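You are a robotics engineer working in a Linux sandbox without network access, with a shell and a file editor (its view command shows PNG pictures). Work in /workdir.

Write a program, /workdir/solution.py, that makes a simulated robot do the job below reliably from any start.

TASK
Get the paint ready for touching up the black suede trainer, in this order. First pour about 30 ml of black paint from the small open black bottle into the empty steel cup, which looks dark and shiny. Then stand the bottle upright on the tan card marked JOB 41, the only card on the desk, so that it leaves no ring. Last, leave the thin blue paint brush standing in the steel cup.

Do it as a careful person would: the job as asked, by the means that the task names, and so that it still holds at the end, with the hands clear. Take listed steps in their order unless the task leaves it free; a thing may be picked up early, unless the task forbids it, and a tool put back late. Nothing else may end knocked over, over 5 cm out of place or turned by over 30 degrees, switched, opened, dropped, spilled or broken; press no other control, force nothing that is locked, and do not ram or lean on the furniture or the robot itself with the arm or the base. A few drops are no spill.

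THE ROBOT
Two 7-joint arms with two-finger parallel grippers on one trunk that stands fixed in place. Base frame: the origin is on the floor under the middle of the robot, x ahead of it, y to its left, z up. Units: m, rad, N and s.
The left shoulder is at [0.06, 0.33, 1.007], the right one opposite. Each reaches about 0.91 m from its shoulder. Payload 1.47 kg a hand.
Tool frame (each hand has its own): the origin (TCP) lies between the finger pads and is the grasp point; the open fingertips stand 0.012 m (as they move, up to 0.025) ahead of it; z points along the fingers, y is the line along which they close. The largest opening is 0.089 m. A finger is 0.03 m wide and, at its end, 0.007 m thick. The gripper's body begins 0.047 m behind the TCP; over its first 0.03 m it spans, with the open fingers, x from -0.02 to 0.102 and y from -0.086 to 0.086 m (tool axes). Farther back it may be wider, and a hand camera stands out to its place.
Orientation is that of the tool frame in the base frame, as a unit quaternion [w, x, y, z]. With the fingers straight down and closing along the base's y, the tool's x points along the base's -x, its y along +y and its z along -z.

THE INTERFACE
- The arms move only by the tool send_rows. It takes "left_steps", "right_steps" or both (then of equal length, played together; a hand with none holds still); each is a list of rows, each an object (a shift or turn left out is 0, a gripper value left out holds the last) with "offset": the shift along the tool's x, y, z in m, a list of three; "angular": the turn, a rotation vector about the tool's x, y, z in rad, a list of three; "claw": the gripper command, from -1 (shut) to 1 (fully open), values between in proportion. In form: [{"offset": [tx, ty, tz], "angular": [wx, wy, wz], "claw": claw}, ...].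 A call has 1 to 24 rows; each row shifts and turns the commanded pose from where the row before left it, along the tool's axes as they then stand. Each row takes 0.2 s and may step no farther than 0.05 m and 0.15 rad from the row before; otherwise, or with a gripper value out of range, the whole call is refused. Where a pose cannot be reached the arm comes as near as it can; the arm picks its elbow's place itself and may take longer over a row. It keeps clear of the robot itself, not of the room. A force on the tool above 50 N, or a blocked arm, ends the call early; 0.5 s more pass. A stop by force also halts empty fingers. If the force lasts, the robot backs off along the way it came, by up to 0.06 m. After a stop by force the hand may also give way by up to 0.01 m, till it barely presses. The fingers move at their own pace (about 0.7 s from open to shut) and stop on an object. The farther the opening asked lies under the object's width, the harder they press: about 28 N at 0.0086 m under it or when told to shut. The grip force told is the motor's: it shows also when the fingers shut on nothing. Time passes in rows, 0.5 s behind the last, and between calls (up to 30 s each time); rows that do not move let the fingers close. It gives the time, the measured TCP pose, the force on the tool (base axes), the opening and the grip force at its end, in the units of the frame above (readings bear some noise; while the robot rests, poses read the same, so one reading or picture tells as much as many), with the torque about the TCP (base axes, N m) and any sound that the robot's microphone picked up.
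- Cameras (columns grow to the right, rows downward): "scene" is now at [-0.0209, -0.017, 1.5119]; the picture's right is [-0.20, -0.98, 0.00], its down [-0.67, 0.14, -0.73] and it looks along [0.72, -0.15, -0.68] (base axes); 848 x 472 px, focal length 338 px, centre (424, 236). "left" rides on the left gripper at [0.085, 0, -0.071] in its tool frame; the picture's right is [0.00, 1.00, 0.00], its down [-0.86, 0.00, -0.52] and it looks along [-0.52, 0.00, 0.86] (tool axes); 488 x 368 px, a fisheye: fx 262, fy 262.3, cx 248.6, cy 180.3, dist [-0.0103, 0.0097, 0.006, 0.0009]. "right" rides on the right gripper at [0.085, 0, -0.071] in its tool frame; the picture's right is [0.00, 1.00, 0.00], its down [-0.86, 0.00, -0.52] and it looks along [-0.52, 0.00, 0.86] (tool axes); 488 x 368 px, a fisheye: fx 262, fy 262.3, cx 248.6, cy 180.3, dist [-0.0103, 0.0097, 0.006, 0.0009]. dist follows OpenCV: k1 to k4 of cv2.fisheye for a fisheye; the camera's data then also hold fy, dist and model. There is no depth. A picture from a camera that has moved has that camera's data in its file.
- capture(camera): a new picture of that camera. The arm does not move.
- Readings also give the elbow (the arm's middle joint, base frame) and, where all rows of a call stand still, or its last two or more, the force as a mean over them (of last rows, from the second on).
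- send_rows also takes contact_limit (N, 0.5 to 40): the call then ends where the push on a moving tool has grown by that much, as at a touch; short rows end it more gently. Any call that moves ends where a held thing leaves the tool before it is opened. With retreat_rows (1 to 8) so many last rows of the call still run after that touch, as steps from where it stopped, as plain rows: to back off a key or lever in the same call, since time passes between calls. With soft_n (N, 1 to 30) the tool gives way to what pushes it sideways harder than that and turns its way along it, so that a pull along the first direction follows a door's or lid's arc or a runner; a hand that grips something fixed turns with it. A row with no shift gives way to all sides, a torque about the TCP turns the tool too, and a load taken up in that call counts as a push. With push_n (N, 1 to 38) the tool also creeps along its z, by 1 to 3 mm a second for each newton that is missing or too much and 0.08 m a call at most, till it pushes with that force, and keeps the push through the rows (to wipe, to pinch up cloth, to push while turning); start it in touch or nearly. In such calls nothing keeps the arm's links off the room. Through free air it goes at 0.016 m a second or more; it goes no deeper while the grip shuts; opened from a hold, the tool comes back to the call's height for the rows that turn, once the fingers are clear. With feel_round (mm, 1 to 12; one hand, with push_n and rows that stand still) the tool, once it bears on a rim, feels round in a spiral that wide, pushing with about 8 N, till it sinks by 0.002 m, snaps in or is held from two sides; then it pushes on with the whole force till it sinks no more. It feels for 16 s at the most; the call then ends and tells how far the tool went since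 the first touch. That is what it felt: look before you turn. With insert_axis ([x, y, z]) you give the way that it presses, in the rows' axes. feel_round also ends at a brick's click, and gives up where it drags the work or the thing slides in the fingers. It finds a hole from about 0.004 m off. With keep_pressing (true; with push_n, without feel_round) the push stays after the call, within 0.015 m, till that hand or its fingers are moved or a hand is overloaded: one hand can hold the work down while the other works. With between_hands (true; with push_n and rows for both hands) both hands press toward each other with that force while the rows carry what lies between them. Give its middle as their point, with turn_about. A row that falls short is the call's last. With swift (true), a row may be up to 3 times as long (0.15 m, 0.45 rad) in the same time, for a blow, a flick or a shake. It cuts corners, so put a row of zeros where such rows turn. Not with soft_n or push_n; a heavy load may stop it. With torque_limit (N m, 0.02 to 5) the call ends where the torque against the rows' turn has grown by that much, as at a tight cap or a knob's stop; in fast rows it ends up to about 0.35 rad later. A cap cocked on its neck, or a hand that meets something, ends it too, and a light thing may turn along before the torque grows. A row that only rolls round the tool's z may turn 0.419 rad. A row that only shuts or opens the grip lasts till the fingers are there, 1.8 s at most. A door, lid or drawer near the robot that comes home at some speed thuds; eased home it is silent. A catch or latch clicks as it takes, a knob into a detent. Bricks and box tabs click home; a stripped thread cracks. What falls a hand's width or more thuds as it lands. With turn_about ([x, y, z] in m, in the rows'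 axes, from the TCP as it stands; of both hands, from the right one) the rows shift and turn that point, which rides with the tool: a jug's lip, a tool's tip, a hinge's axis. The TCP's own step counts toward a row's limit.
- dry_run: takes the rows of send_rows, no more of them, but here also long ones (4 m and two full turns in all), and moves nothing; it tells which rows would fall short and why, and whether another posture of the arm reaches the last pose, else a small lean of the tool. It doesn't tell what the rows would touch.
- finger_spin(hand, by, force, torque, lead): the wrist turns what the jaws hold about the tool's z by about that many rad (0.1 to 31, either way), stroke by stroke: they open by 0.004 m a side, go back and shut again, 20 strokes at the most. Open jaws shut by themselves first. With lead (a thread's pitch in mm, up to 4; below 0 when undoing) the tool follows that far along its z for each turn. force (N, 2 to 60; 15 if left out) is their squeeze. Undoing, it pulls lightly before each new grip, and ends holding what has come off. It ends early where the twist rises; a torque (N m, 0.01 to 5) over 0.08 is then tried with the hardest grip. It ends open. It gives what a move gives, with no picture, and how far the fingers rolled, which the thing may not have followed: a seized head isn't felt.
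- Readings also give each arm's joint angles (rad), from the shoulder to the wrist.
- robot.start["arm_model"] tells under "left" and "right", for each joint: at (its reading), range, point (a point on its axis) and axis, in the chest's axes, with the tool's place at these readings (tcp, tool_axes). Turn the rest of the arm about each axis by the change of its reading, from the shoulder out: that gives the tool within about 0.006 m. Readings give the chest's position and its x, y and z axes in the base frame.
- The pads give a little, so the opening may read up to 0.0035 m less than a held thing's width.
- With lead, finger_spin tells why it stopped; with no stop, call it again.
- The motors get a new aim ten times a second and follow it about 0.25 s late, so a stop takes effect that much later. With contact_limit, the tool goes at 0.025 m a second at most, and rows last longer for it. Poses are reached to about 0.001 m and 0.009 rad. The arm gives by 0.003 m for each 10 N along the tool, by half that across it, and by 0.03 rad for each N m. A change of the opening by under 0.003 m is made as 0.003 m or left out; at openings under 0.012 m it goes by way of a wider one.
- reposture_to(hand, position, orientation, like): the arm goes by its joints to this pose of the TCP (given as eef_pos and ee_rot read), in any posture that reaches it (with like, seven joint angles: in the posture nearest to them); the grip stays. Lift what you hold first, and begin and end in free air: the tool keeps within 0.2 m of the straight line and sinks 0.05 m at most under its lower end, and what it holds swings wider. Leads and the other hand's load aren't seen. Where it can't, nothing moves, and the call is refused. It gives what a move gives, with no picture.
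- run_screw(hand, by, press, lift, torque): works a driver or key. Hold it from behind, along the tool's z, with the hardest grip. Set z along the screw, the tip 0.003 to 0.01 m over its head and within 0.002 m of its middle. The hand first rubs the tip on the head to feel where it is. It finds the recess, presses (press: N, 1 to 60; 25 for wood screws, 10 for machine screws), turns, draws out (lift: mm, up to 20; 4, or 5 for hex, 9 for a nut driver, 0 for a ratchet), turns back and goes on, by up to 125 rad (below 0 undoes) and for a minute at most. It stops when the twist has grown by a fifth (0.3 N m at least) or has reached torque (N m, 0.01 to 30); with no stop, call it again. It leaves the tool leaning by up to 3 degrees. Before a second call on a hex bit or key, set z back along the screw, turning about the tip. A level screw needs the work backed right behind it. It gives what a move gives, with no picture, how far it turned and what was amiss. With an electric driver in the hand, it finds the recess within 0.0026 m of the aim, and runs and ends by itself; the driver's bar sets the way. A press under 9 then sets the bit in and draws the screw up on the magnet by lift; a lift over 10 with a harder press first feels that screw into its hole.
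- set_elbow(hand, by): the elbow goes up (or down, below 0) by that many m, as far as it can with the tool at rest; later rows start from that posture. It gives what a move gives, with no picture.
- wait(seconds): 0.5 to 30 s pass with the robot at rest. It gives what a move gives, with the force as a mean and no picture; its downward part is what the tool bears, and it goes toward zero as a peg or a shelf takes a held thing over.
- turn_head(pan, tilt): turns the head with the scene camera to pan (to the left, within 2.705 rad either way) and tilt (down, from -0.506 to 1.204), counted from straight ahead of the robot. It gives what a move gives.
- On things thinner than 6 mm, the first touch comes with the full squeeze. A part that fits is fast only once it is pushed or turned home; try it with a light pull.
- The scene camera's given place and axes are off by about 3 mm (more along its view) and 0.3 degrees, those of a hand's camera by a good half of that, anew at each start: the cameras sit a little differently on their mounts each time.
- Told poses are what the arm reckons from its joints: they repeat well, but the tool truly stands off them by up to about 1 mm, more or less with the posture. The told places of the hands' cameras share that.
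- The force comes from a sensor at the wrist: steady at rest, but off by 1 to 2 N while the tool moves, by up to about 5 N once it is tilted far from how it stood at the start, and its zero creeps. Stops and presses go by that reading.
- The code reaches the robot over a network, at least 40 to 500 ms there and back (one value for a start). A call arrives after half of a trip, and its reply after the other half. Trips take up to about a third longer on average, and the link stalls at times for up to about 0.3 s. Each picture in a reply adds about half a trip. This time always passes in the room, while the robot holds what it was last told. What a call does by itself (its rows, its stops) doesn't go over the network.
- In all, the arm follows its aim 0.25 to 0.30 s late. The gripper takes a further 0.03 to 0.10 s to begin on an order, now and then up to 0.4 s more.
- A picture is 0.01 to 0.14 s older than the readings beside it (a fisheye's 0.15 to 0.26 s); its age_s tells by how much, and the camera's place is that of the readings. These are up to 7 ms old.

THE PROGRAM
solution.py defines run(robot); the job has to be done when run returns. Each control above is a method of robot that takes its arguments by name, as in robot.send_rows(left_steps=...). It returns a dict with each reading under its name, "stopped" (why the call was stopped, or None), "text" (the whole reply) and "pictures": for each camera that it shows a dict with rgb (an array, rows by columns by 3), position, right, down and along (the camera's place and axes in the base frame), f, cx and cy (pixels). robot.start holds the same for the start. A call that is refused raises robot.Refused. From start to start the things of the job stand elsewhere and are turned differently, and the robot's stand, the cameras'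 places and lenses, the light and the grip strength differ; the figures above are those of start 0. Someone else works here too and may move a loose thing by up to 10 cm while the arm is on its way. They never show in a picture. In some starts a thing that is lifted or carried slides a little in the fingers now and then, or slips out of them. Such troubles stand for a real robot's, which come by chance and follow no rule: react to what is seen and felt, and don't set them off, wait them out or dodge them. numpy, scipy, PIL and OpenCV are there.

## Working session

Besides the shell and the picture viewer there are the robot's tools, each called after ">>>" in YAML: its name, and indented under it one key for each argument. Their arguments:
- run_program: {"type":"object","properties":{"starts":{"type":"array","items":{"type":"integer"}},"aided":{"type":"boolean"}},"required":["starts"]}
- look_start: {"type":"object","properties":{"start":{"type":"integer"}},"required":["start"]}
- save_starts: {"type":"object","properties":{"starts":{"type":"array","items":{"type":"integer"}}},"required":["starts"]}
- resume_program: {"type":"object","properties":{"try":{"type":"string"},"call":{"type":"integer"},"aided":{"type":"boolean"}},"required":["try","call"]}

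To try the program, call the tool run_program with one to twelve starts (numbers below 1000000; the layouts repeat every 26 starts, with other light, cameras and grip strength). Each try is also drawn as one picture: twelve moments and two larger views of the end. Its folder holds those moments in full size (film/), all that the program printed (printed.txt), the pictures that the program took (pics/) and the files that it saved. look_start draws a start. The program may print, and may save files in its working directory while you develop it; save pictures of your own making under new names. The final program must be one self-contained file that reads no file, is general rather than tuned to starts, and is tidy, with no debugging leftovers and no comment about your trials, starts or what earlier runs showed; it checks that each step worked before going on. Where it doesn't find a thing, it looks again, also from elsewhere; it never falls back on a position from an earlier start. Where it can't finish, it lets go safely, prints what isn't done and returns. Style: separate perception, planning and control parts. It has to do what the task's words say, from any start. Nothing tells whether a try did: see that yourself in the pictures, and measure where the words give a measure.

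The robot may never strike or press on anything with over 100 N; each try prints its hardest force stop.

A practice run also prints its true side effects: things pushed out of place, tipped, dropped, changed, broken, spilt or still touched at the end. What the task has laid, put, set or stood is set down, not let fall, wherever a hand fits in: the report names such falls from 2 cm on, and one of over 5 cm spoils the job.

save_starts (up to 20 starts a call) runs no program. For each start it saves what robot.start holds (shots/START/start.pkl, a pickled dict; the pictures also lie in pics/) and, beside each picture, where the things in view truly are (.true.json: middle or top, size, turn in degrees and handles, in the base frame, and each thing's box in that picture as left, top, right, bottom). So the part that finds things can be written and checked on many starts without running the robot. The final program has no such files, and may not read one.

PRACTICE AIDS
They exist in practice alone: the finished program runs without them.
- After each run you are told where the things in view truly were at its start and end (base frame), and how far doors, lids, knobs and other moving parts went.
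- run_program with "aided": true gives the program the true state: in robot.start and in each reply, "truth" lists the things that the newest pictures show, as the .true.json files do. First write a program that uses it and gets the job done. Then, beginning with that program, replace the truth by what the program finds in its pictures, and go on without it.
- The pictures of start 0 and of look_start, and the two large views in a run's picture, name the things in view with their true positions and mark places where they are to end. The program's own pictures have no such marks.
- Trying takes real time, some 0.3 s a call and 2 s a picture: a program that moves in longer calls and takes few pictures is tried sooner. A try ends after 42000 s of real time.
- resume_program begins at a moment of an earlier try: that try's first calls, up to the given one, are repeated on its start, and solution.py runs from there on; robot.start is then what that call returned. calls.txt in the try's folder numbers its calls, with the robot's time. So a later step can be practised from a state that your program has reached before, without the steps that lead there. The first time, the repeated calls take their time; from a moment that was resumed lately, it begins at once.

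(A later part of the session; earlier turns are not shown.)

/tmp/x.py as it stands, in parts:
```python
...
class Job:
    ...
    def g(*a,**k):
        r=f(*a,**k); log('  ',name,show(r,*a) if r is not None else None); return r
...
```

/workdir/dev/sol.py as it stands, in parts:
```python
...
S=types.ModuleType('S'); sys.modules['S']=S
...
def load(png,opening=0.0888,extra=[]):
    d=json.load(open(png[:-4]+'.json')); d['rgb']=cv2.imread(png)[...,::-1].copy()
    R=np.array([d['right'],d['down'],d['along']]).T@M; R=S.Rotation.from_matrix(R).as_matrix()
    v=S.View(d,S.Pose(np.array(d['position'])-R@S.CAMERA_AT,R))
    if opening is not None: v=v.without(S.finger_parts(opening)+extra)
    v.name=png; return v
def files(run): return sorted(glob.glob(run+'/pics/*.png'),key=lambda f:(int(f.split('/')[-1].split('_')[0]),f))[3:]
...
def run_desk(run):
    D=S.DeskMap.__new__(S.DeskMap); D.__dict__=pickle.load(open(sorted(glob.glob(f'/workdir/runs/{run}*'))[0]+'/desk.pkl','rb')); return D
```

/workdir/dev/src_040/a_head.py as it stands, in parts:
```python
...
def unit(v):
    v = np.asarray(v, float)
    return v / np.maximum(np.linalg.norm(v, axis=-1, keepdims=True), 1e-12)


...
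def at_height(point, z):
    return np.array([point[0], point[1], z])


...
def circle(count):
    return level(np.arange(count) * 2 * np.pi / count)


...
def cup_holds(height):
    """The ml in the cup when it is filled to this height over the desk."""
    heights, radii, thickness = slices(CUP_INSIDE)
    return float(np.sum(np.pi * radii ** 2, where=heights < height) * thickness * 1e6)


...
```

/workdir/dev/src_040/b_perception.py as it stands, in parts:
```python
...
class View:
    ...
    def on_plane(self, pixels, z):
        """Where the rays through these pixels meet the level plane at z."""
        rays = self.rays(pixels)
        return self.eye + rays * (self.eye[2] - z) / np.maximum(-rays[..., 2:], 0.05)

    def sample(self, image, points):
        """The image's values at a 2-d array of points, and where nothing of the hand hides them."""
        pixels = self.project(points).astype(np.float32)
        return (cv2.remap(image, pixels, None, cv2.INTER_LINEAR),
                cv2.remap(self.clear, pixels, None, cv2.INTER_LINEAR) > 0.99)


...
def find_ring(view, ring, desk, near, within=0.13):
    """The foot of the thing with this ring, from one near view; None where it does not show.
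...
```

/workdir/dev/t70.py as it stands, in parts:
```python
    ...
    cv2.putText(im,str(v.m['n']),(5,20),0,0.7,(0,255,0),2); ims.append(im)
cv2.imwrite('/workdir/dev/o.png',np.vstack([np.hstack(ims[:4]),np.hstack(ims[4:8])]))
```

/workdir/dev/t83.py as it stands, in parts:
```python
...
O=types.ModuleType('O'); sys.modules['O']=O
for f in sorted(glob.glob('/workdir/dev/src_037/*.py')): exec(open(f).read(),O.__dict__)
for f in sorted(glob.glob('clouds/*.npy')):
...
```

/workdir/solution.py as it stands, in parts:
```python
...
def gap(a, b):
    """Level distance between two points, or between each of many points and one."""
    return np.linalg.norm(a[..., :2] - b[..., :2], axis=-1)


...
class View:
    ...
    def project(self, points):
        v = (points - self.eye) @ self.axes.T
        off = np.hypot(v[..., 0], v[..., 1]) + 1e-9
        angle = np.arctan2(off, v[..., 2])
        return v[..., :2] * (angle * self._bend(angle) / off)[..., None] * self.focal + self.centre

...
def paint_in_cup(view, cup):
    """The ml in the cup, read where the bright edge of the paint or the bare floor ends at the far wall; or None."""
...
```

>>> run_program:
  starts: [336,337,338,339,340,341,342,343,344,345,346,347]

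```text
start 336: the program ran to its end; ended at 382 s after 197 calls; force stops 0; side effects: none; picture: runs/040_start336/film.png
truly, at the start (base frame, m): black paint bottle middle [0.552, 0.344, 0.737], turned -39.0 degrees; steel cup middle [0.504, -0.484, 0.746], turned 69.0 degrees; job board middle [0.839, -0.181, 0.701], turned -157.0 degrees; paint brush middle [0.558, 0.067, 0.712], turned 131.0 degrees; phone middle [0.554, 0.085, 0.704], turned 1.0 degrees; black paint cap middle [0.49, 0.165, 0.709], turned 15.0 degrees; padlock key middle [0.582, 0.149, 0.713], turned to -0.0 degrees (shut 0.0, open 90.0); motorbike key middle [0.51, 0.193, 0.705], turned 170.0 degrees; empty sachet middle [0.615, 0.086, 0.701], its own corners [[0.6, 0.063, 0.7], [0.63, 0.064, 0.7], [0.629, 0.109, 0.7], [0.599, 0.108, 0.7]], 100% lying open; find button middle [0.524, 0.234, 0.714], slid to -0.0 (shut 0.0, open 0.001); padlock middle [0.632, 0.147, 0.711], turned -3.0 degrees; brass key middle [0.565, 0.209, 0.706], turned to -0.0 degrees (shut -100.0, open 100.0); unlock button middle [0.532, 0.242, 0.714], slid to -0.0 (shut 0.0, open 0.001); suede trainer middle [0.569, -0.125, 0.756], turned 125.0 degrees; key remote middle [0.526, 0.238, 0.707], turned 46.0 degrees; lock button middle [0.539, 0.25, 0.714], slid to -0.0 (shut 0.0, open 0.001)
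truly, at the end (base frame, m): black paint bottle middle [0.838, -0.179, 0.739], turned -83.0 degrees; steel cup middle [0.504, -0.484, 0.746], turned 69.0 degrees; job board middle [0.839, -0.181, 0.701], turned -157.0 degrees; paint brush middle [0.511, -0.5, 0.789], turned 119.0 degrees; sauce cap middle [0.697, 0.336, 0.902], turned -78.0 degrees; sauce bottle middle [0.697, 0.336, 0.804], turned -78.0 degrees
truly, parts that move: padlock key turns from 0 (shut) to 90 (open) degrees: -0 at the start, -0 to -0 on the way, -0 at the end; find button slides from 0 (shut) to 1 (open) mm: -0 at the start, -0 to -0 on the way, -0 at the end; brass key turns from -100 (shut) to 100 (open) degrees: -0 at the start, -0 to -0 on the way, -0 at the end; unlock button slides from 0 (shut) to 1 (open) mm: -0 at the start, -0 to -0 on the way, -0 at the end; lock button slides from 0 (shut) to 1 (open) mm: -0 at the start, -0 to -0 on the way, -0 at the end; drawer key turns from -100 (shut) to 100 (open) degrees: 0 at the start, 0 to 0 on the way, 0 at the end; padlock shackle turns from 0 (shut) to -180 (open) degrees: -183.6 at the start, -183.6 to -183.6 on the way, -183.6 at the end; ticket button slides from 0 (shut) to 2 (open) mm: -0 at the start, -0 to -0 on the way, -0 at the end
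About 30 ml are in the cup.
Done.

start 337: the program ran to its end; ended at 728 s after 333 calls; force stops 0; side effects: none; picture: runs/040_start337/film.png
truly, at the start (base frame, m): black paint bottle middle [0.557, 0.34, 0.737], turned 12.0 degrees; steel cup middle [0.691, -0.417, 0.746], turned -137.0 degrees; job board middle [0.894, -0.162, 0.701], turned 39.0 degrees; paint brush middle [0.558, 0.067, 0.712], turned 131.0 degrees; black paint cap middle [0.49, 0.165, 0.709], turned 15.0 degrees; phone middle [0.554, 0.085, 0.704], turned 1.0 degrees; motorbike key middle [0.51, 0.193, 0.705], turned 170.0 degrees; suede trainer middle [0.569, -0.125, 0.756], turned 125.0 degrees; padlock key middle [0.582, 0.149, 0.713], turned to -0.0 degrees (shut 0.0, open 90.0); key remote middle [0.526, 0.238, 0.707], turned 46.0 degrees; brass key middle [0.565, 0.209, 0.706], turned to -0.0 degrees (shut -100.0, open 100.0); key bunch middle [0.569, 0.225, 0.703], turned 0.0 degrees; stud box lid middle [0.595, 0.26, 0.728], turned 1.0 degrees; sauce cap middle [0.697, 0.336, 0.902], turned -78.0 degrees; empty sachet middle [0.615, 0.086, 0.701], its own corners [[0.6, 0.063, 0.7], [0.63, 0.064, 0.7], [0.629, 0.109, 0.7], [0.599, 0.108, 0.7]], 100% lying open; padlock middle [0.632, 0.147, 0.711], turned -3.0 degrees
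truly, at the end (base frame, m): black paint bottle middle [0.886, -0.145, 0.739], turned -40.0 degrees; steel cup middle [0.691, -0.417, 0.746], turned -137.0 degrees; job board middle [0.894, -0.162, 0.701], turned 39.0 degrees; paint brush middle [0.703, -0.43, 0.789], turned 128.0 degrees; sauce cap middle [0.697, 0.336, 0.902], turned -78.0 degrees; sauce bottle middle [0.697, 0.336, 0.804], turned -78.0 degrees
truly, parts that move: padlock key turns from 0 (shut) to 90 (open) degrees: -0 at the start, -0 to -0 on the way, -0 at the end; brass key turns from -100 (shut) to 100 (open) degrees: -0 at the start, -0 to -0 on the way, -0 at the end; drawer key turns from -100 (shut) to 100 (open) degrees: 0 at the start, 0 to 0 on the way, 0 at the end; padlock shackle turns from 0 (shut) to -180 (open) degrees: -183.6 at the start, -183.6 to -183.6 on the way, -183.6 at the end; ticket button slides from 0 (shut) to 2 (open) mm: -0 at the start, -0 to -0 on the way, -0 at the end; lock button slides from 0 (shut) to 1 (open) mm: -0 at the start, -0 to -0 on the way, -0 at the end; unlock button slides from 0 (shut) to 1 (open) mm: -0 at the start, -0 to -0 on the way, -0 at the end; find button slides from 0 (shut) to 1 (open) mm: -0 at the start, -0 to -0 on the way, -0 at the end
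About 33 ml are in the cup.
Done.

start 338: the program ran to its end; ended at 459 s after 221 calls; force stops 0; side effects: none; picture: runs/040_start338/film.png
truly, at the start (base frame, m): black paint bottle middle [0.544, 0.384, 0.737], turned 101.0 degrees; steel cup middle [0.73, -0.335, 0.746], turned 158.0 degrees; job board middle [0.826, -0.113, 0.701], turned 148.0 degrees; paint brush middle [0.558, 0.117, 0.712], turned 131.0 degrees; black paint cap middle [0.49, 0.215, 0.709], turned 15.0 degrees; sauce cap middle [0.697, 0.386, 0.902], turned -78.0 degrees; motorbike key middle [0.51, 0.243, 0.705], turned 170.0 degrees; phone middle [0.554, 0.135, 0.704], turned 1.0 degrees; padlock key middle [0.582, 0.199, 0.713], turned to -0.0 degrees (shut 0.0, open 90.0); suede trainer middle [0.569, -0.075, 0.756], turned 125.0 degrees; key remote middle [0.526, 0.288, 0.707], turned 46.0 degrees; brass key middle [0.565, 0.259, 0.706], turned to -0.0 degrees (shut -100.0, open 100.0); stud box lid middle [0.595, 0.31, 0.728], turned 1.0 degrees; key bunch middle [0.569, 0.275, 0.703], turned 0.0 degrees; drawer key middle [0.568, 0.272, 0.701], turned to 0.0 degrees (shut -100.0, open 100.0); padlock middle [0.632, 0.197, 0.711], turned -3.0 degrees
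truly, at the end (base frame, m): black paint bottle middle [0.824, -0.112, 0.739], turned 11.0 degrees; steel cup middle [0.73, -0.335, 0.746], turned 158.0 degrees; job board middle [0.826, -0.113, 0.701], turned 148.0 degrees; paint brush middle [0.747, -0.342, 0.788], turned 152.0 degrees; sauce cap middle [0.697, 0.386, 0.902], turned -78.0 degrees; sauce bottle middle [0.697, 0.386, 0.804], turned -78.0 degrees; flask cap middle [0.802, 0.381, 0.881], turned -78.0 degrees; stud box lid middle [0.595, 0.31, 0.728], turned 1.0 degrees; lock button middle [0.539, 0.3, 0.714], slid to -0.0 (shut 0.0, open 0.001); unlock button middle [0.532, 0.292, 0.714], slid to -0.0 (shut 0.0, open 0.001)
truly, parts that move: padlock key turns from 0 (shut) to 90 (open) degrees: -0 at the start, -0 to -0 on the way, -0 at the end; brass key turns from -100 (shut) to 100 (open) degrees: -0 at the start, -0 to -0 on the way, -0 at the end; drawer key turns from -100 (shut) to 100 (open) degrees: 0 at the start, 0 to 0 on the way, 0 at the end; padlock shackle turns from 0 (shut) to -180 (open) degrees: -183.6 at the start, -183.6 to -183.6 on the way, -183.6 at the end; ticket button slides from 0 (shut) to 2 (open) mm: -0 at the start, -0 to -0 on the way, -0 at the end; find button slides from 0 (shut) to 1 (open) mm: -0 at the start, -0 to -0 on the way, -0 at the end; lock button slides from 0 (shut) to 1 (open) mm: -0 at the start, -0 to -0 on the way, -0 at the end; unlock button slides from 0 (shut) to 1 (open) mm: -0 at the start, -0 to -0 on the way, -0 at the end
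About 29 ml are in the cup.
Done.

start 339: the program ran to its end; ended at 419 s after 228 calls; force stops 0; side effects: none; picture: runs/040_start339/film.png
truly, at the start (base frame, m): black paint bottle middle [0.8, 0.37, 0.737], turned -45.0 degrees; steel cup middle [0.388, -0.273, 0.746], turned 48.0 degrees; job board middle [0.689, -0.104, 0.701], turned 117.0 degrees; paint brush middle [0.689, 0.183, 0.712], turned 86.0 degrees
truly, at the end (base frame, m): black paint bottle middle [0.689, -0.102, 0.739], turned -119.0 degrees; steel cup middle [0.388, -0.273, 0.746], turned 47.0 degrees; job board middle [0.689, -0.104, 0.701], turned 117.0 degrees; paint brush middle [0.405, -0.28, 0.789], turned 166.0 degrees
truly, parts that move: padlock key turns from 0 (shut) to 90 (open) degrees: -0 at the start, -0 to -0 on the way, -0 at the end; brass key turns from -100 (shut) to 100 (open) degrees: -0 at the start, -0 to -0 on the way, -0 at the end; drawer key turns from -100 (shut) to 100 (open) degrees: 0 at the start, 0 to 0 on the way, 0 at the end; ticket button slides from 0 (shut) to 2 (open) mm: -0 at the start, -0 to -0 on the way, -0 at the end; unlock button slides from 0 (shut) to 1 (open) mm: -0 at the start, -0 to -0 on the way, -0 at the end; lock button slides from 0 (shut) to 1 (open) mm: -0 at the start, -0 to -0 on the way, -0 at the end; find button slides from 0 (shut) to 1 (open) mm: -0 at the start, -0 to -0 on the way, -0 at the end; key ring turns from -20 (shut) to 150 (open) degrees: -1.2 at the start, -1.2 to -1.2 on the way, -1.2 at the end
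About 28 ml are in the cup.
Done.

start 340: the program ran to its end; ended at 687 s after 377 calls; force stops 0; side effects: none; picture: runs/040_start340/film.png
truly, at the start (base frame, m): black paint bottle middle [0.8, 0.441, 0.737], turned -45.0 degrees; steel cup middle [0.506, -0.225, 0.746], turned -148.0 degrees; job board middle [0.773, -0.237, 0.701], turned -150.0 degrees; paint brush middle [0.689, 0.254, 0.712], turned 86.0 degrees; suede trainer middle [0.562, 0.11, 0.756], turned 80.0 degrees; phone middle [0.699, 0.269, 0.704], turned -44.0 degrees; ticket button middle [0.779, 0.067, 0.801], slid to -0.0 (shut 0.0, open 0.002); empty sachet middle [0.743, 0.228, 0.701], its own corners [[0.716, 0.221, 0.7], [0.738, 0.201, 0.7], [0.769, 0.234, 0.7], [0.747, 0.254, 0.7]], 100% lying open; black paint cap middle [0.71, 0.372, 0.709], turned -30.0 degrees; padlock key middle [0.764, 0.296, 0.713], turned to -0.0 degrees (shut 0.0, open 90.0)
truly, at the end (base frame, m): black paint bottle middle [0.77, -0.238, 0.739], turned -175.0 degrees; steel cup middle [0.506, -0.225, 0.746], turned -148.0 degrees; job board middle [0.773, -0.237, 0.701], turned -150.0 degrees; paint brush middle [0.524, -0.225, 0.788], turned 179.0 degrees
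truly, parts that move: ticket button slides from 0 (shut) to 2 (open) mm: -0 at the start, -0 to -0 on the way, -0 at the end; padlock key turns from 0 (shut) to 90 (open) degrees: -0 at the start, -0 to -0 on the way, -0 at the end; brass key turns from -100 (shut) to 100 (open) degrees: -0 at the start, -0 to -0 on the way, -0 at the end; drawer key turns from -100 (shut) to 100 (open) degrees: 0 at the start, 0 to 0 on the way, 0 at the end; lock button slides from 0 (shut) to 1 (open) mm: -0 at the start, -0 to -0 on the way, -0 at the end; unlock button slides from 0 (shut) to 1 (open) mm: -0 at the start, -0 to -0 on the way, -0 at the end; find button slides from 0 (shut) to 1 (open) mm: -0 at the start, -0 to -0 on the way, -0 at the end; key ring turns from -20 (shut) to 150 (open) degrees: -1.2 at the start, -1.2 to -1.2 on the way, -1.2 at the end
Trouble: the right hand lost what it held.
About 30 ml are in the cup.
Done.

start 341: the program ran to its end; ended at 417 s after 194 calls; force stops 0; side effects: none; picture: runs/040_start341/film.png
truly, at the start (base frame, m): black paint bottle middle [0.532, 0.322, 0.737], turned -175.0 degrees; steel cup middle [0.686, -0.335, 0.746], turned -175.0 degrees; job board middle [0.781, -0.172, 0.701], turned -75.0 degrees; paint brush middle [0.558, 0.067, 0.712], turned 131.0 degrees; suede trainer middle [0.569, -0.125, 0.756], turned 125.0 degrees; black paint cap middle [0.49, 0.165, 0.709], turned 15.0 degrees; phone middle [0.554, 0.085, 0.704], turned 1.0 degrees; motorbike key middle [0.51, 0.193, 0.705], turned 170.0 degrees; padlock key middle [0.582, 0.149, 0.713], turned to -0.0 degrees (shut 0.0, open 90.0); key remote middle [0.526, 0.238, 0.707], turned 46.0 degrees; brass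 key middle [0.565, 0.209, 0.706], turned to -0.0 degrees (shut -100.0, open 100.0); sauce cap middle [0.697, 0.336, 0.902], turned -78.0 degrees
truly, at the end (base frame, m): black paint bottle middle [0.781, -0.172, 0.739], turned 144.0 degrees; steel cup middle [0.686, -0.335, 0.746], turned -175.0 degrees; job board middle [0.781, -0.172, 0.701], turned -75.0 degrees; paint brush middle [0.702, -0.344, 0.788], turned 153.0 degrees; sauce cap middle [0.697, 0.336, 0.902], turned -78.0 degrees; sauce bottle middle [0.697, 0.336, 0.804], turned -78.0 degrees
truly, parts that move: padlock key turns from 0 (shut) to 90 (open) degrees: -0 at the start, -0 to -0 on the way, -0 at the end; brass key turns from -100 (shut) to 100 (open) degrees: -0 at the start, -0 to -0 on the way, -0 at the end; drawer key turns from -100 (shut) to 100 (open) degrees: 0 at the start, 0 to 0 on the way, 0 at the end; padlock shackle turns from 0 (shut) to -180 (open) degrees: -183.6 at the start, -183.6 to -183.6 on the way, -183.6 at the end; ticket button slides from 0 (shut) to 2 (open) mm: -0 at the start, -0 to -0 on the way, -0 at the end; lock button slides from 0 (shut) to 1 (open) mm: -0 at the start, -0 to -0 on the way, -0 at the end; unlock button slides from 0 (shut) to 1 (open) mm: -0 at the start, -0 to -0 on the way, -0 at the end; find button slides from 0 (shut) to 1 (open) mm: -0 at the start, -0 to -0 on the way, -0 at the end
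About 29 ml are in the cup.
Done.

start 342: the program ran to its end; ended at 350 s after 196 calls; force stops 0; side effects: none; picture: runs/040_start342/film.png
truly, at the start (base frame, m): black paint bottle middle [0.6, 0.344, 0.737], turned -69.0 degrees; steel cup middle [0.557, -0.474, 0.746], turned 33.0 degrees; job board middle [0.889, -0.256, 0.701], turned 135.0 degrees; paint brush middle [0.558, 0.067, 0.712], turned 131.0 degrees; phone middle [0.554, 0.085, 0.704], turned 1.0 degrees; black paint cap middle [0.49, 0.165, 0.709], turned 15.0 degrees; padlock key middle [0.582, 0.149, 0.713], turned to -0.0 degrees (shut 0.0, open 90.0); motorbike key middle [0.51, 0.193, 0.705], turned 170.0 degrees; empty sachet middle [0.615, 0.086, 0.701], its own corners [[0.6, 0.063, 0.7], [0.63, 0.064, 0.7], [0.629, 0.109, 0.7], [0.599, 0.108, 0.7]], 100% lying open; suede trainer middle [0.569, -0.125, 0.756], turned 125.0 degrees; padlock middle [0.632, 0.147, 0.711], turned -3.0 degrees; find button middle [0.524, 0.234, 0.714], slid to -0.0 (shut 0.0, open 0.001); brass key middle [0.565, 0.209, 0.706], turned to -0.0 degrees (shut -100.0, open 100.0); unlock button middle [0.532, 0.242, 0.714], slid to -0.0 (shut 0.0, open 0.001); ticket button middle [0.754, -0.002, 0.801], slid to -0.0 (shut 0.0, open 0.002); key remote middle [0.526, 0.238, 0.707], turned 46.0 degrees
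truly, at the end (base frame, m): black paint bottle middle [0.887, -0.255, 0.739], turned -139.0 degrees; steel cup middle [0.557, -0.474, 0.746], turned 33.0 degrees; job board middle [0.889, -0.256, 0.701], turned 135.0 degrees; paint brush middle [0.567, -0.488, 0.789], turned 120.0 degrees; sauce cap middle [0.697, 0.336, 0.902], turned -78.0 degrees; sauce bottle middle [0.697, 0.336, 0.804], turned -78.0 degrees
truly, parts that move: padlock key turns from 0 (shut) to 90 (open) degrees: -0 at the start, -0 to -0 on the way, -0 at the end; find button slides from 0 (shut) to 1 (open) mm: -0 at the start, -0 to -0 on the way, -0 at the end; brass key turns from -100 (shut) to 100 (open) degrees: -0 at the start, -0 to -0 on the way, -0 at the end; unlock button slides from 0 (shut) to 1 (open) mm: -0 at the start, -0 to -0 on the way, -0 at the end; ticket button slides from 0 (shut) to 2 (open) mm: -0 at the start, -0 to -0 on the way, -0 at the end; lock button slides from 0 (shut) to 1 (open) mm: -0 at the start, -0 to -0 on the way, -0 at the end; drawer key turns from -100 (shut) to 100 (open) degrees: 0 at the start, 0 to 0 on the way, 0 at the end; padlock shackle turns from 0 (shut) to -180 (open) degrees: -183.6 at the start, -183.6 to -183.6 on the way, -183.6 at the end
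About 29 ml are in the cup.
Done.

start 343: the program ran to its end; ended at 363 s after 190 calls; force stops 0; side effects: none; picture: runs/040_start343/film.png
truly, at the start (base frame, m): black paint bottle middle [0.521, 0.324, 0.737], turned -91.0 degrees; steel cup middle [0.582, -0.33, 0.746], turned -43.0 degrees; job board middle [0.772, -0.182, 0.701], turned 155.0 degrees; paint brush middle [0.558, 0.067, 0.712], turned 131.0 degrees; black paint cap middle [0.49, 0.165, 0.709], turned 15.0 degrees; phone middle [0.554, 0.085, 0.704], turned 1.0 degrees; padlock key ring middle [0.564, 0.15, 0.712], turned to -3.8 degrees (shut -120.0, open 120.0); padlock key middle [0.582, 0.149, 0.713], turned to -0.0 degrees (shut 0.0, open 90.0); motorbike key middle [0.51, 0.193, 0.705], turned 170.0 degrees; find button middle [0.524, 0.234, 0.714], slid to -0.0 (shut 0.0, open 0.001); unlock button middle [0.532, 0.242, 0.714], slid to -0.0 (shut 0.0, open 0.001); brass key middle [0.565, 0.209, 0.706], turned to -0.0 degrees (shut -100.0, open 100.0); key remote middle [0.526, 0.238, 0.707], turned 46.0 degrees; lock button middle [0.539, 0.25, 0.714], slid to -0.0 (shut 0.0, open 0.001); empty sachet middle [0.615, 0.086, 0.701], its own corners [[0.6, 0.063, 0.7], [0.63, 0.064, 0.7], [0.629, 0.109, 0.7], [0.599, 0.108, 0.7]], 100% lying open; padlock middle [0.632, 0.147, 0.711], turned -3.0 degrees
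truly, at the end (base frame, m): black paint bottle middle [0.778, -0.171, 0.739], turned -169.0 degrees; steel cup middle [0.582, -0.33, 0.746], turned -43.0 degrees; job board middle [0.772, -0.182, 0.701], turned 155.0 degrees; paint brush middle [0.599, -0.334, 0.788], turned 166.0 degrees; sauce cap middle [0.697, 0.336, 0.902], turned -78.0 degrees; sauce bottle middle [0.697, 0.336, 0.804], turned -78.0 degrees
truly, parts that move: padlock key ring turns from -120 (shut) to 120 (open) degrees: -3.8 at the start, -3.8 to -3.7 on the way, -3.7 at the end; padlock key turns from 0 (shut) to 90 (open) degrees: -0 at the start, -0 to -0 on the way, -0 at the end; find button slides from 0 (shut) to 1 (open) mm: -0 at the start, -0 to -0 on the way, -0 at the end; unlock button slides from 0 (shut) to 1 (open) mm: -0 at the start, -0 to -0 on the way, -0 at the end; brass key turns from -100 (shut) to 100 (open) degrees: -0 at the start, -0 to -0 on the way, -0 at the end; lock button slides from 0 (shut) to 1 (open) mm: -0 at the start, -0 to -0 on the way, -0 at the end; drawer key turns from -100 (shut) to 100 (open) degrees: 0 at the start, 0 to 0 on the way, 0 at the end; padlock shackle turns from 0 (shut) to -180 (open) degrees: -183.6 at the start, -183.7 to -183.6 on the way, -183.7 at the end
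About 29 ml are in the cup.
Done.

start 344: the program ran to its end; ended at 418 s after 223 calls; force stops 0; side effects: none; picture: runs/040_start344/film.png
truly, at the start (base frame, m): black paint bottle middle [0.504, 0.378, 0.737], turned 0.0 degrees; steel cup middle [0.551, -0.327, 0.746], turned -157.0 degrees; job board middle [0.874, -0.053, 0.701], turned -54.0 degrees; paint brush middle [0.558, 0.167, 0.712], turned 131.0 degrees; suede trainer middle [0.569, -0.025, 0.756], turned 125.0 degrees
truly, at the end (base frame, m): black paint bottle middle [0.858, -0.062, 0.739], turned -77.0 degrees; steel cup middle [0.551, -0.327, 0.746], turned -157.0 degrees; job board middle [0.874, -0.053, 0.701], turned -54.0 degrees; paint brush middle [0.569, -0.331, 0.788], turned 164.0 degrees; sauce cap middle [0.697, 0.436, 0.902], turned -78.0 degrees; sauce bottle middle [0.697, 0.436, 0.804], turned -78.0 degrees; stud box lid middle [0.595, 0.36, 0.728], turned 1.0 degrees; flask cap middle [0.802, 0.431, 0.881], turned -78.0 degrees; key remote middle [0.526, 0.338, 0.707], turned 46.0 degrees; key bunch middle [0.569, 0.325, 0.703], turned 0.0 degrees; drawer key middle [0.568, 0.322, 0.701], turned to 0.0 degrees (shut -100.0, open 100.0)
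truly, parts that move: brass key turns from -100 (shut) to 100 (open) degrees: -0 at the start, -0 to -0 on the way, -0 at the end; padlock key turns from 0 (shut) to 90 (open) degrees: -0 at the start, -0 to -0 on the way, -0 at the end; drawer key turns from -100 (shut) to 100 (open) degrees: 0 at the start, 0 to 0 on the way, 0 at the end; ticket button slides from 0 (shut) to 2 (open) mm: -0 at the start, -0 to -0 on the way, -0 at the end; padlock shackle turns from 0 (shut) to -180 (open) degrees: -183.6 at the start, -183.7 to -183.6 on the way, -183.7 at the end; lock button slides from 0 (shut) to 1 (open) mm: -0 at the start, -0 to -0 on the way, -0 at the end; unlock button slides from 0 (shut) to 1 (open) mm: -0 at the start, -0 to -0 on the way, -0 at the end; find button slides from 0 (shut) to 1 (open) mm: -0 at the start, -0 to -0 on the way, -0 at the end
About 29 ml are in the cup.
Done.

start 345: the program ran to its end; ended at 467 s after 235 calls; force stops 0; side effects: none; picture: runs/040_start345/film.png
truly, at the start (base frame, m): black paint bottle middle [0.53, 0.377, 0.737], turned 164.0 degrees; steel cup middle [0.509, -0.343, 0.746], turned -54.0 degrees; job board middle [0.848, -0.091, 0.701], turned 139.0 degrees; paint brush middle [0.558, 0.117, 0.712], turned 131.0 degrees; suede trainer middle [0.569, -0.075, 0.756], turned 125.0 degrees; black paint cap middle [0.49, 0.215, 0.709], turned 15.0 degrees; phone middle [0.554, 0.135, 0.704], turned 1.0 degrees; motorbike key middle [0.51, 0.243, 0.705], turned 170.0 degrees; padlock key middle [0.582, 0.199, 0.713], turned to -0.0 degrees (shut 0.0, open 90.0)
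truly, at the end (base frame, m): black paint bottle middle [0.842, -0.097, 0.739], turned 145.0 degrees; steel cup middle [0.509, -0.343, 0.746], turned -54.0 degrees; job board middle [0.848, -0.091, 0.701], turned 139.0 degrees; paint brush middle [0.529, -0.348, 0.794], turned 167.0 degrees; sauce cap middle [0.697, 0.386, 0.902], turned -78.0 degrees; sauce bottle middle [0.697, 0.386, 0.804], turned -78.0 degrees; flask cap middle [0.802, 0.381, 0.881], turned -78.0 degrees; stud box lid middle [0.595, 0.31, 0.728], turned 1.0 degrees
truly, parts that move: padlock key turns from 0 (shut) to 90 (open) degrees: -0 at the start, -0 to -0 on the way, -0 at the end; brass key turns from -100 (shut) to 100 (open) degrees: -0 at the start, -0 to -0 on the way, -0 at the end; drawer key turns from -100 (shut) to 100 (open) degrees: 0 at the start, 0 to 0 on the way, 0 at the end; padlock shackle turns from 0 (shut) to -180 (open) degrees: -183.6 at the start, -183.6 to -183.6 on the way, -183.6 at the end; ticket button slides from 0 (shut) to 2 (open) mm: -0 at the start, -0 to -0 on the way, -0 at the end; lock button slides from 0 (shut) to 1 (open) mm: -0 at the start, -0 to -0 on the way, -0 at the end; unlock button slides from 0 (shut) to 1 (open) mm: -0 at the start, -0 to -0 on the way, -0 at the end; find button slides from 0 (shut) to 1 (open) mm: -0 at the start, -0 to -0 on the way, -0 at the end
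About 29 ml are in the cup.
Done.

start 346: the program ran to its end; ended at 431 s after 221 calls; force stops 0; side effects: none; picture: runs/040_start346/film.png
truly, at the start (base frame, m): black paint bottle middle [0.504, 0.278, 0.737], turned 0.0 degrees; steel cup middle [0.667, -0.444, 0.746], turned -94.0 degrees; job board middle [0.772, -0.243, 0.701], turned 20.0 degrees; paint brush middle [0.558, 0.067, 0.712], turned 131.0 degrees; suede trainer middle [0.569, -0.125, 0.756], turned 125.0 degrees; black paint cap middle [0.49, 0.165, 0.709], turned 15.0 degrees
truly, at the end (base frame, m): black paint bottle middle [0.771, -0.243, 0.739], turned -56.0 degrees; steel cup middle [0.667, -0.444, 0.746], turned -94.0 degrees; job board middle [0.772, -0.243, 0.701], turned 20.0 degrees; paint brush middle [0.68, -0.46, 0.795], turned 127.0 degrees; sauce cap middle [0.697, 0.336, 0.902], turned -78.0 degrees; sauce bottle middle [0.697, 0.336, 0.804], turned -78.0 degrees
truly, parts that move: brass key turns from -100 (shut) to 100 (open) degrees: -0 at the start, -0 to -0 on the way, -0 at the end; drawer key turns from -100 (shut) to 100 (open) degrees: 0 at the start, 0 to 0 on the way, 0 at the end; padlock key turns from 0 (shut) to 90 (open) degrees: -0 at the start, -0 to -0 on the way, -0 at the end; padlock shackle turns from 0 (shut) to -180 (open) degrees: -183.6 at the start, -183.6 to -183.6 on the way, -183.6 at the end; ticket button slides from 0 (shut) to 2 (open) mm: -0 at the start, -0 to -0 on the way, -0 at the end; lock button slides from 0 (shut) to 1 (open) mm: -0 at the start, -0 to -0 on the way, -0 at the end; find button slides from 0 (shut) to 1 (open) mm: -0 at the start, -0 to -0 on the way, -0 at the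 end; unlock button slides from 0 (shut) to 1 (open) mm: -0 at the start, -0 to -0 on the way, -0 at the end
About 30 ml are in the cup.
Done.

start 347: the program ran to its end; ended at 416 s after 222 calls; force stops 0; side effects: none; picture: runs/040_start347/film.png
truly, at the start (base frame, m): black paint bottle middle [0.547, 0.395, 0.737], turned 173.0 degrees; steel cup middle [0.729, -0.302, 0.746], turned 79.0 degrees; job board middle [0.774, -0.16, 0.701], turned 86.0 degrees; paint brush middle [0.558, 0.117, 0.712], turned 131.0 degrees; black paint cap middle [0.49, 0.215, 0.709], turned 15.0 degrees; phone middle [0.554, 0.135, 0.704], turned 1.0 degrees; padlock key middle [0.582, 0.199, 0.713], turned to -0.0 degrees (shut 0.0, open 90.0); motorbike key middle [0.51, 0.243, 0.705], turned 170.0 degrees; brass key middle [0.565, 0.259, 0.706], turned to -0.0 degrees (shut -100.0, open 100.0); empty sachet middle [0.615, 0.136, 0.701], its own corners [[0.6, 0.113, 0.7], [0.63, 0.114, 0.7], [0.629, 0.159, 0.7], [0.599, 0.158, 0.7]], 100% lying open; key remote middle [0.526, 0.288, 0.707], turned 46.0 degrees; padlock middle [0.632, 0.197, 0.711], turned -3.0 degrees; key bunch middle [0.569, 0.275, 0.703], turned 0.0 degrees; drawer key middle [0.568, 0.272, 0.701], turned to 0.0 degrees (shut -100.0, open 100.0); stud box lid middle [0.595, 0.31, 0.728], turned 1.0 degrees; sauce cap middle [0.697, 0.386, 0.902], turned -78.0 degrees
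truly, at the end (base frame, m): black paint bottle middle [0.784, -0.16, 0.739], turned 32.0 degrees; steel cup middle [0.729, -0.302, 0.746], turned 79.0 degrees; job board middle [0.774, -0.16, 0.701], turned 86.0 degrees; paint brush middle [0.747, -0.312, 0.792], turned 153.0 degrees; sauce cap middle [0.697, 0.386, 0.902], turned -78.0 degrees; sauce bottle middle [0.697, 0.386, 0.804], turned -78.0 degrees; flask cap middle [0.802, 0.381, 0.881], turned -78.0 degrees; stud box lid middle [0.595, 0.31, 0.728], turned 1.0 degrees
truly, parts that move: padlock key turns from 0 (shut) to 90 (open) degrees: -0 at the start, -0 to -0 on the way, -0 at the end; brass key turns from -100 (shut) to 100 (open) degrees: -0 at the start, -0 to -0 on the way, -0 at the end; drawer key turns from -100 (shut) to 100 (open) degrees: 0 at the start, 0 to 0 on the way, 0 at the end; padlock shackle turns from 0 (shut) to -180 (open) degrees: -183.6 at the start, -183.7 to -183.6 on the way, -183.7 at the end; ticket button slides from 0 (shut) to 2 (open) mm: -0 at the start, -0 to -0 on the way, -0 at the end; lock button slides from 0 (shut) to 1 (open) mm: -0 at the start, -0 to -0 on the way, -0 at the end; find button slides from 0 (shut) to 1 (open) mm: -0 at the start, -0 to -0 on the way, -0 at the end; unlock button slides from 0 (shut) to 1 (open) mm: -0 at the start, -0 to -0 on the way, -0 at the end
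About 29 ml are in the cup.
Done.
```

```bash
cd /workdir; cmp solution.py runs/040_start336/solution.py && echo same; python3 - <<'P'
import numpy as np
R={336:((.838,-.179),(.839,-.181),-157,(.511,-.5,.789),(.504,-.484)),337:((.886,-.145),(.894,-.162),39,(.703,-.43,.789),(.691,-.417)),
338:((.824,-.112),(.826,-.113),148,(.747,-.342,.788),(.73,-.335)),339:((.689,-.102),(.689,-.104),117,(.405,-.28,.789),(.388,-.273)),
340:((.77,-.238),(.773,-.237),-150,(.524,-.225,.788),(.506,-.225)),341:((.781,-.172),(.781,-.172),-75,(.702,-.344,.788),(.686,-.335)),
342:((.887,-.255),(.889,-.256),135,(.567,-.488,.789),(.557,-.474)),343:((.778,-.171),(.772,-.182),155,(.599,-.334,.788),(.582,-.33)),
344:((.858,-.062),(.874,-.053),-54,(.569,-.331,.788),(.551,-.327)),345:((.842,-.097),(.848,-.091),139,(.529,-.348,.794),(.509,-.343)),
346:((.771,-.243),(.772,-.243),20,(.68,-.46,.795),(.667,-.444)),347:((.784,-.16),(.774,-.16),86,(.747,-.312,.792),(.729,-.302))}
for s,(b,c,a,br,cu) in R.items():
    d=(np.array(b)-c)*1000; a=np.radians(a); x=d@[np.cos(a),np.sin(a)]; y=d@[-np.sin(a),np.cos(a)]
    print(s,f'card margin {min(13.5-abs(x),31-abs(y)):.1f} mm; brush middle {np.linalg.norm(np.array(br[:2])-cu)*1000:.0f} mm off the axis, z {br[2]}')
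P
ls runs/040_start337/film; grep -c wait runs/040_start337/calls.txt
cat > /tmp/endv.py <<'P'
import sys; sys.path.insert(0,'/workdir/dev')
from sol import *
C={336:(.504,-.484),337:(.691,-.417),338:(.73,-.335),339:(.388,-.273),340:(.506,-.225),341:(.686,-.335),342:(.557,-.474),343:(.582,-.33),344:(.551,-.327),345:(.509,-.343),346:(.667,-.444),347:(.729,-.302)}
T=[];U=[]
for s,c in C.items():
    fs=files(f'/workdir/runs/040_start{s}'); cup=np.array([*c,0.7]); g=None
    for f in fs:
        e=np.array(json.load(open(f[:-4]+'.json'))['position'])
        if S.gap(e,cup)<0.11 and e[2]<0.93 and 'right' in f:
            v=load(f,None); ml=S.paint_in_cup(v,cup)
            if ml is not None and abs(v.tool.R[2,2])<0.8 and abs(v.tool.R[2,1])<0.1: g=(v,ml)
    def crop(v,z,r):
        p=v.project(cup+z*S.UP); im=cv2.getRectSubPix(np.ascontiguousarray(v.rgb),(2*r,2*r),tuple(map(float,p)))
        return cv2.resize((255*(im/255)**0.7).astype(np.uint8),(240,240),interpolation=cv2.INTER_CUBIC)
    a=crop(g[0],0.07,75); cv2.putText(a,f'{s} {g[1]:.0f} ml',(3,14),0,0.5,(255,255,0)); T.append(a); U.append(crop(load(fs[-1],None),0.09,130))
    print(s,round(g[1],1),end='; ')
cv2.imwrite('/workdir/dev/o.png',np.vstack([np.hstack(T[:6]),np.hstack(U[:6]),np.hstack(T[6:]),np.hstack(U[6:])])[...,::-1])
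P
timeout 300 python3 /tmp/endv.py
```

```text
same
336 card margin 13.4 mm; brush middle 17 mm off the axis, z 0.789
337 card margin 9.0 mm; brush middle 18 mm off the axis, z 0.789
338 card margin 11.3 mm; brush middle 18 mm off the axis, z 0.788
339 card margin 11.7 mm; brush middle 18 mm off the axis, z 0.789
340 card margin 10.4 mm; brush middle 18 mm off the axis, z 0.788
341 card margin 13.5 mm; brush middle 18 mm off the axis, z 0.788
342 card margin 11.4 mm; brush middle 17 mm off the axis, z 0.789
343 card margin 12.7 mm; brush middle 17 mm off the axis, z 0.788
344 card margin 11.4 mm; brush middle 18 mm off the axis, z 0.788
345 card margin 12.9 mm; brush middle 21 mm off the axis, z 0.794
346 card margin 12.6 mm; brush middle 21 mm off the axis, z 0.795
347 card margin 12.8 mm; brush middle 21 mm off the axis, z 0.792
00_0s.png
01_24s.png
02_48s.png
03_108s.png
04_139s.png
05_177s.png
06_221s.png
07_279s.png
08_345s.png
09_476s.png
10_591s.png
11_728s.png
33
336 28.1; 337 44.7; 338 41.6; 339 18.3; 340 32.7; 341 31.9; 342 33.8; 343 26.6; 344 24.7; 345 15.4; 346 32.3; 347 29.3; 
```

View /workdir/runs/040_start337/film.png

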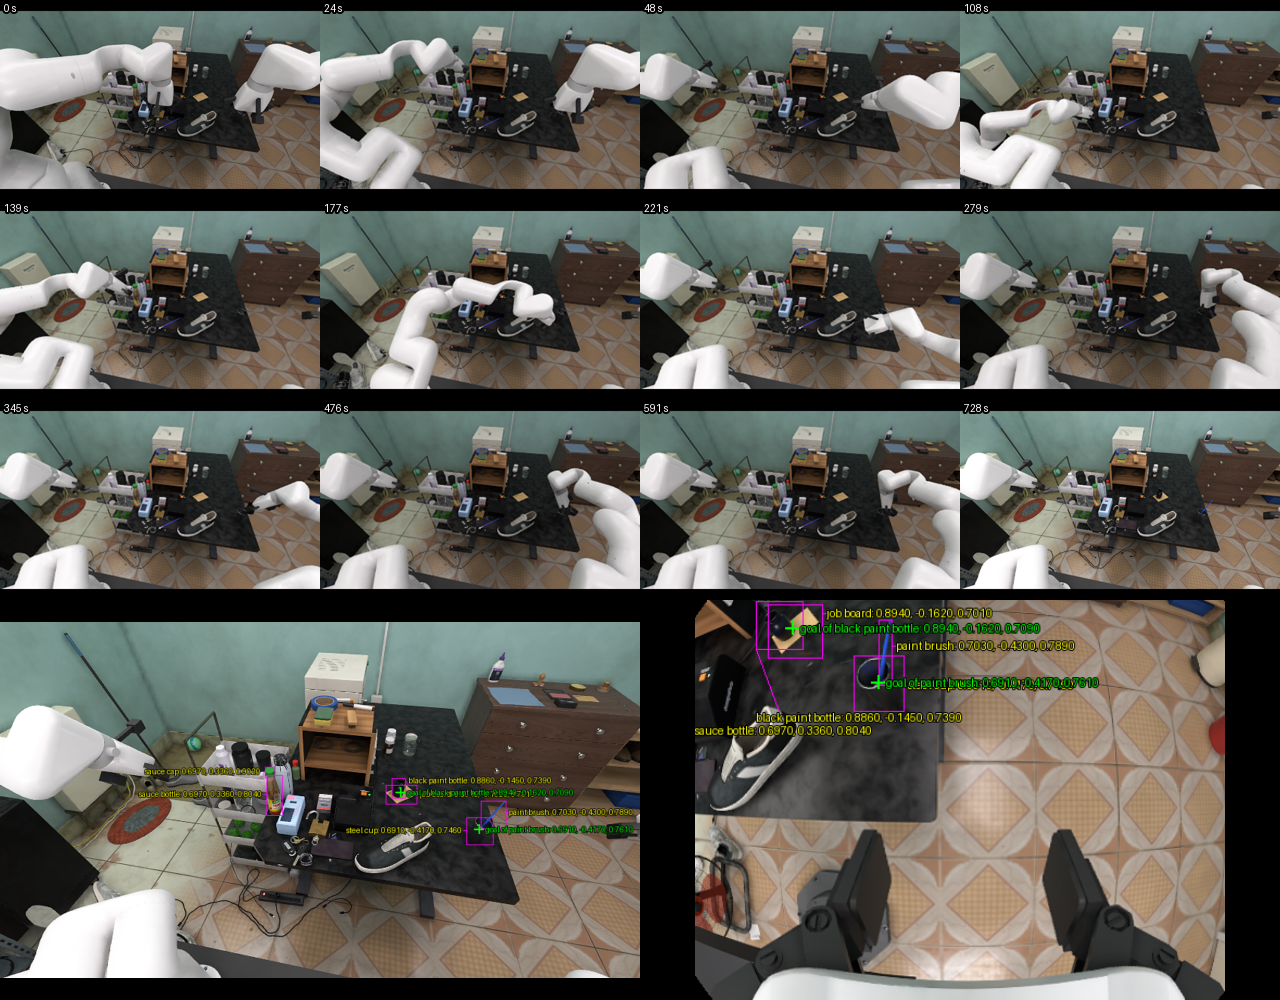

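View /workdir/dev/o.png

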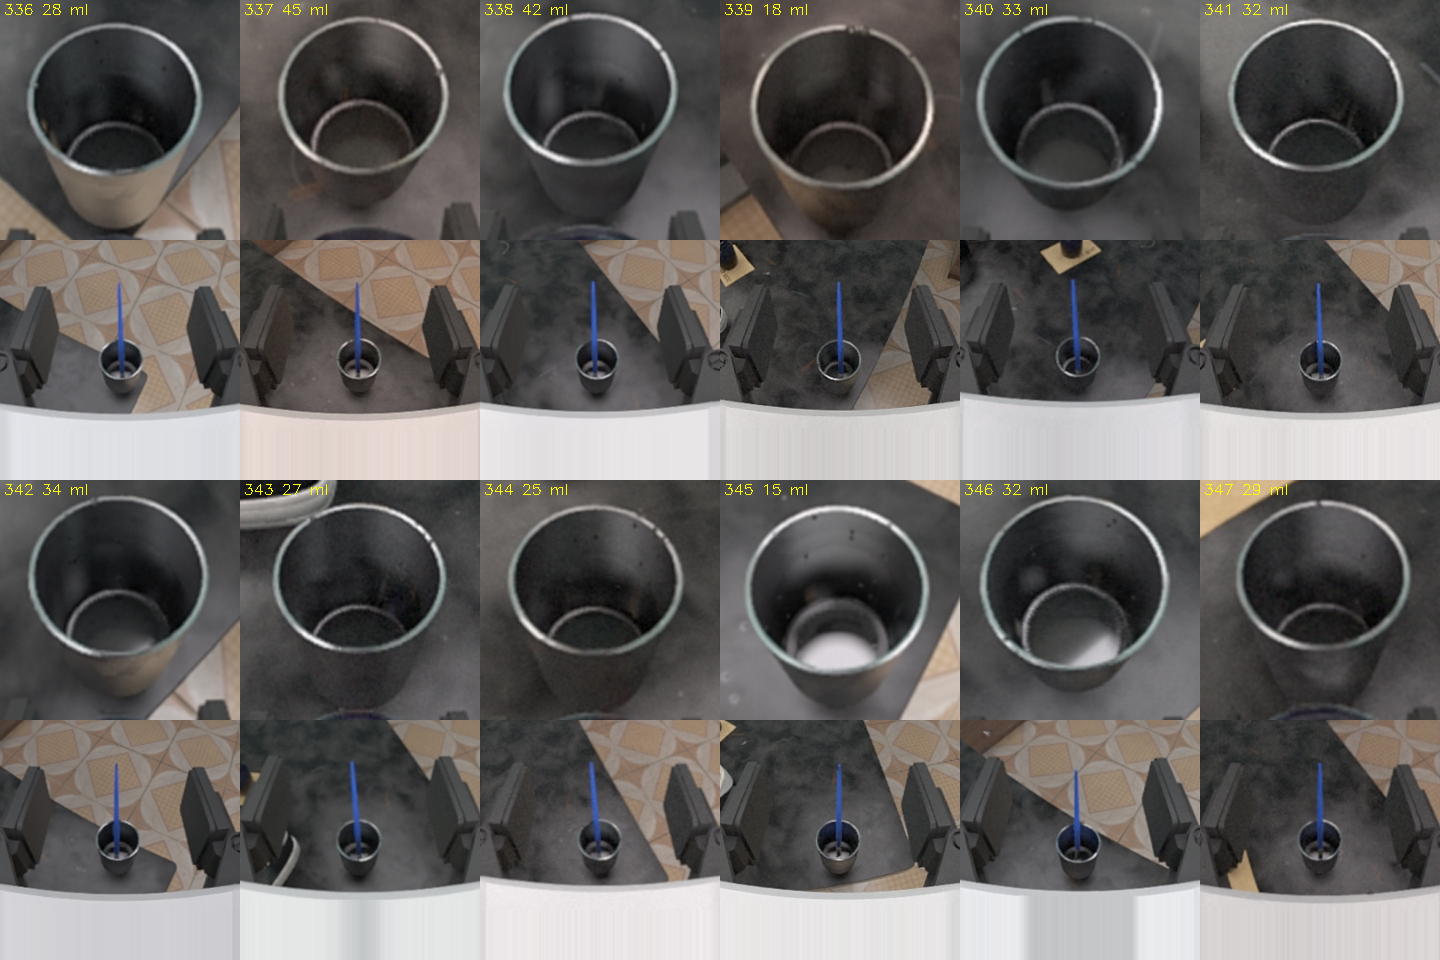

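```bash
cd /workdir; sed -n '/^def paint_in_cup/,/^# ----/p;/^def fit_ring/,/^def find_ring/p' src/b_perception.py; sed -n '/^def gauge_options/,/^def /p' src/c_planning.py
```

```text
def fit_ring(view, ring, centre):
    """The ring's exact centre and its score there."""
    step, spokes = 0.0002, circle(60)
    radii = ring.radius + step * np.arange(-50, 51)
    width = 1.7 * view.pixel_size(centre)

    def at(d):
        return np.moveaxis(view.sample(view.tones, centre + spokes[:, None] * (radii + d)[:, None])[0], 2, 0)

    shown = view.sample(view.shade, centre + spokes[:, None] * radii[:, None])[1]
    shift, score = best_circle(ring.likeness(at, width) * shown, range(-12, 13), range(-7, 8))
    return centre + step * np.append(shift, 0.0), score / max(shown[:, 50].mean(), 0.8)


def find_ring(view, ring, desk, near, within=0.13):
def paint_in_cup(view, cup):
    """The ml in the cup, read where the bright edge of the paint or the bare floor ends at the far wall; or None."""
    heights = np.arange(-0.006, 0.045, 0.00025)
    far = level(heading_of(cup - view.eye) + np.linspace(-0.6, 0.6, 41))
    wall = cup + heights[:, None, None] * UP + np.interp(heights, *CUP_INSIDE)[:, None, None] * far
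    light, shown = view.sample(view.rgb.mean(2), wall)
    shown &= gap(view.on_plane(view.project(wall), cup[2] + CUP_HEIGHT), cup) < RIM_RADIUS - 0.002
    rows = shown.mean(1) > 0.4
    if rows.sum() < 100:
        return None
    heights, light = heights[rows], ndimage.gaussian_filter1d((light * shown).sum(1)[rows] / shown.sum(1)[rows], 2)
    band = int(np.argmax(light > 0.8 * light.max()))
    dark = light[band:band + 60].min()
    if dark > 0.7 * light.max():
        return None
    edge = band + np.argmax(light[band:] < (light.max() + dark) / 2)
    return cup_holds(heights[edge])


# ---- The card ----
def gauge_options(chain, held, cup):
    """The upright bottle low beside the cup, so that the camera sees down the cup's far wall."""
    options = []
    for heading, cost in fan(chain, cup, 90):
        pose = bottle_at(held, cup - 0.07 * level(heading) + 0.058 * UP, heading)
        options.append(Option([pose.raised_to(cup[2] + OVER_CUP), pose], cost, heading))
    return options


def tilt_to_keep(ml):
```

```bash
cd /workdir; cat > /tmp/lev.py <<'P'
import sys; sys.path.insert(0,'/workdir/dev')
from sol import *
from scipy import ndimage
C={336:(.504,-.484),337:(.691,-.417),338:(.73,-.335),339:(.388,-.273),340:(.506,-.225),341:(.686,-.335),342:(.557,-.474),343:(.582,-.33),344:(.551,-.327),345:(.509,-.343),346:(.667,-.444),347:(.729,-.302)}
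D=run_desk('039_start332'); D.z=0.7
for s,c in C.items():
    fs=files(f'/workdir/runs/040_start{s}'); cup=np.array([*c,0.7]); G=[]
    for f in fs:
        e=np.array(json.load(open(f[:-4]+'.json'))['position'])
        if S.gap(e,cup)<0.11 and e[2]<0.93 and 'right' in f:
            v=load(f,None)
            if abs(v.tool.R[2,2])<0.8 and abs(v.tool.R[2,1])<0.1:
                k=S.find_ring(v,S.CUP_RIM,D,cup,0.03)
                if k is not None and S.paint_in_cup(v,k) is not None: G.append((v,k,S.paint_in_cup(v,k)))
    v,k,ml=G[-1]; ahead=S.unit(S.at_height(cup-v.eye,0))
    # whole visible arc of the bright edge, as a circle on the cup's axis
    hs=np.arange(0.008,0.04,0.00025); sp=S.circle(180)
    P=k+hs[:,None,None]*S.UP+(np.interp(hs,*S.CUP_INSIDE)-0.0007)[:,None,None]*sp
    li,_=v.sample(v.shade,P); ok=S.gap(v.on_plane(v.project(P),0.7+S.CUP_HEIGHT),k)<S.RIM_RADIUS-0.003
    ok=ok[24]&ok&(np.abs(sp@ahead)<2)
    pr=(li*ok).sum(1)/np.maximum(ok.sum(1),1); pr=np.where(ok.sum(1)>20,pr-ndimage.gaussian_filter1d(pr,16),-9)
    print(s,f'true-place {S.paint_in_cup(v,cup):5.1f}  rim offset along view {1000*(k-cup)@ahead:5.1f} mm  rim-fit {ml:5.1f}  whole arc {S.cup_holds(hs[pr.argmax()]):5.1f}  series',[round(g[2]) for g in G])
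P
timeout 400 python3 /tmp/lev.py
```

```text
336 true-place  28.1  rim offset along view  -1.0 mm  rim-fit  29.6  whole arc  28.5  series [0, 27, 30]
337 true-place  44.7  rim offset along view   2.8 mm  rim-fit  33.5  whole arc  32.3  series [0, 21, 24, 24, 24, 24, 25, 33]
338 true-place  41.6  rim offset along view   3.0 mm  rim-fit  28.9  whole arc  27.4  series [0, 22, 27, 29]
339 true-place  18.3  rim offset along view  -2.9 mm  rim-fit  28.9  whole arc  26.2  series [0, 19, 19, 29]
340 true-place  32.7  rim offset along view   0.1 mm  rim-fit  30.0  whole arc  28.5  series [0, 0, 18, 27, 28, 30]
341 true-place  31.9  rim offset along view   0.5 mm  rim-fit  29.3  whole arc  28.1  series [0, 26, 29]
342 true-place  33.8  rim offset along view   1.3 mm  rim-fit  28.9  whole arc  27.4  series [0, 25, 29]
343 true-place  26.6  rim offset along view  -0.8 mm  rim-fit  28.9  whole arc  27.4  series [0, 25, 29]
344 true-place  24.7  rim offset along view  -1.8 mm  rim-fit  29.6  whole arc  27.4  series [0, 22, 27, 30]
345 true-place  15.4  rim offset along view  -3.5 mm  rim-fit  28.9  whole arc  25.5  series [24, 27, 29]
346 true-place  32.3  rim offset along view   0.1 mm  rim-fit  30.0  whole arc  28.9  series [0, 17, 27, 30]
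347 true-place  29.3  rim offset along view   0.1 mm  rim-fit  28.9  whole arc  27.4  series [0, 18, 26, 29]
```

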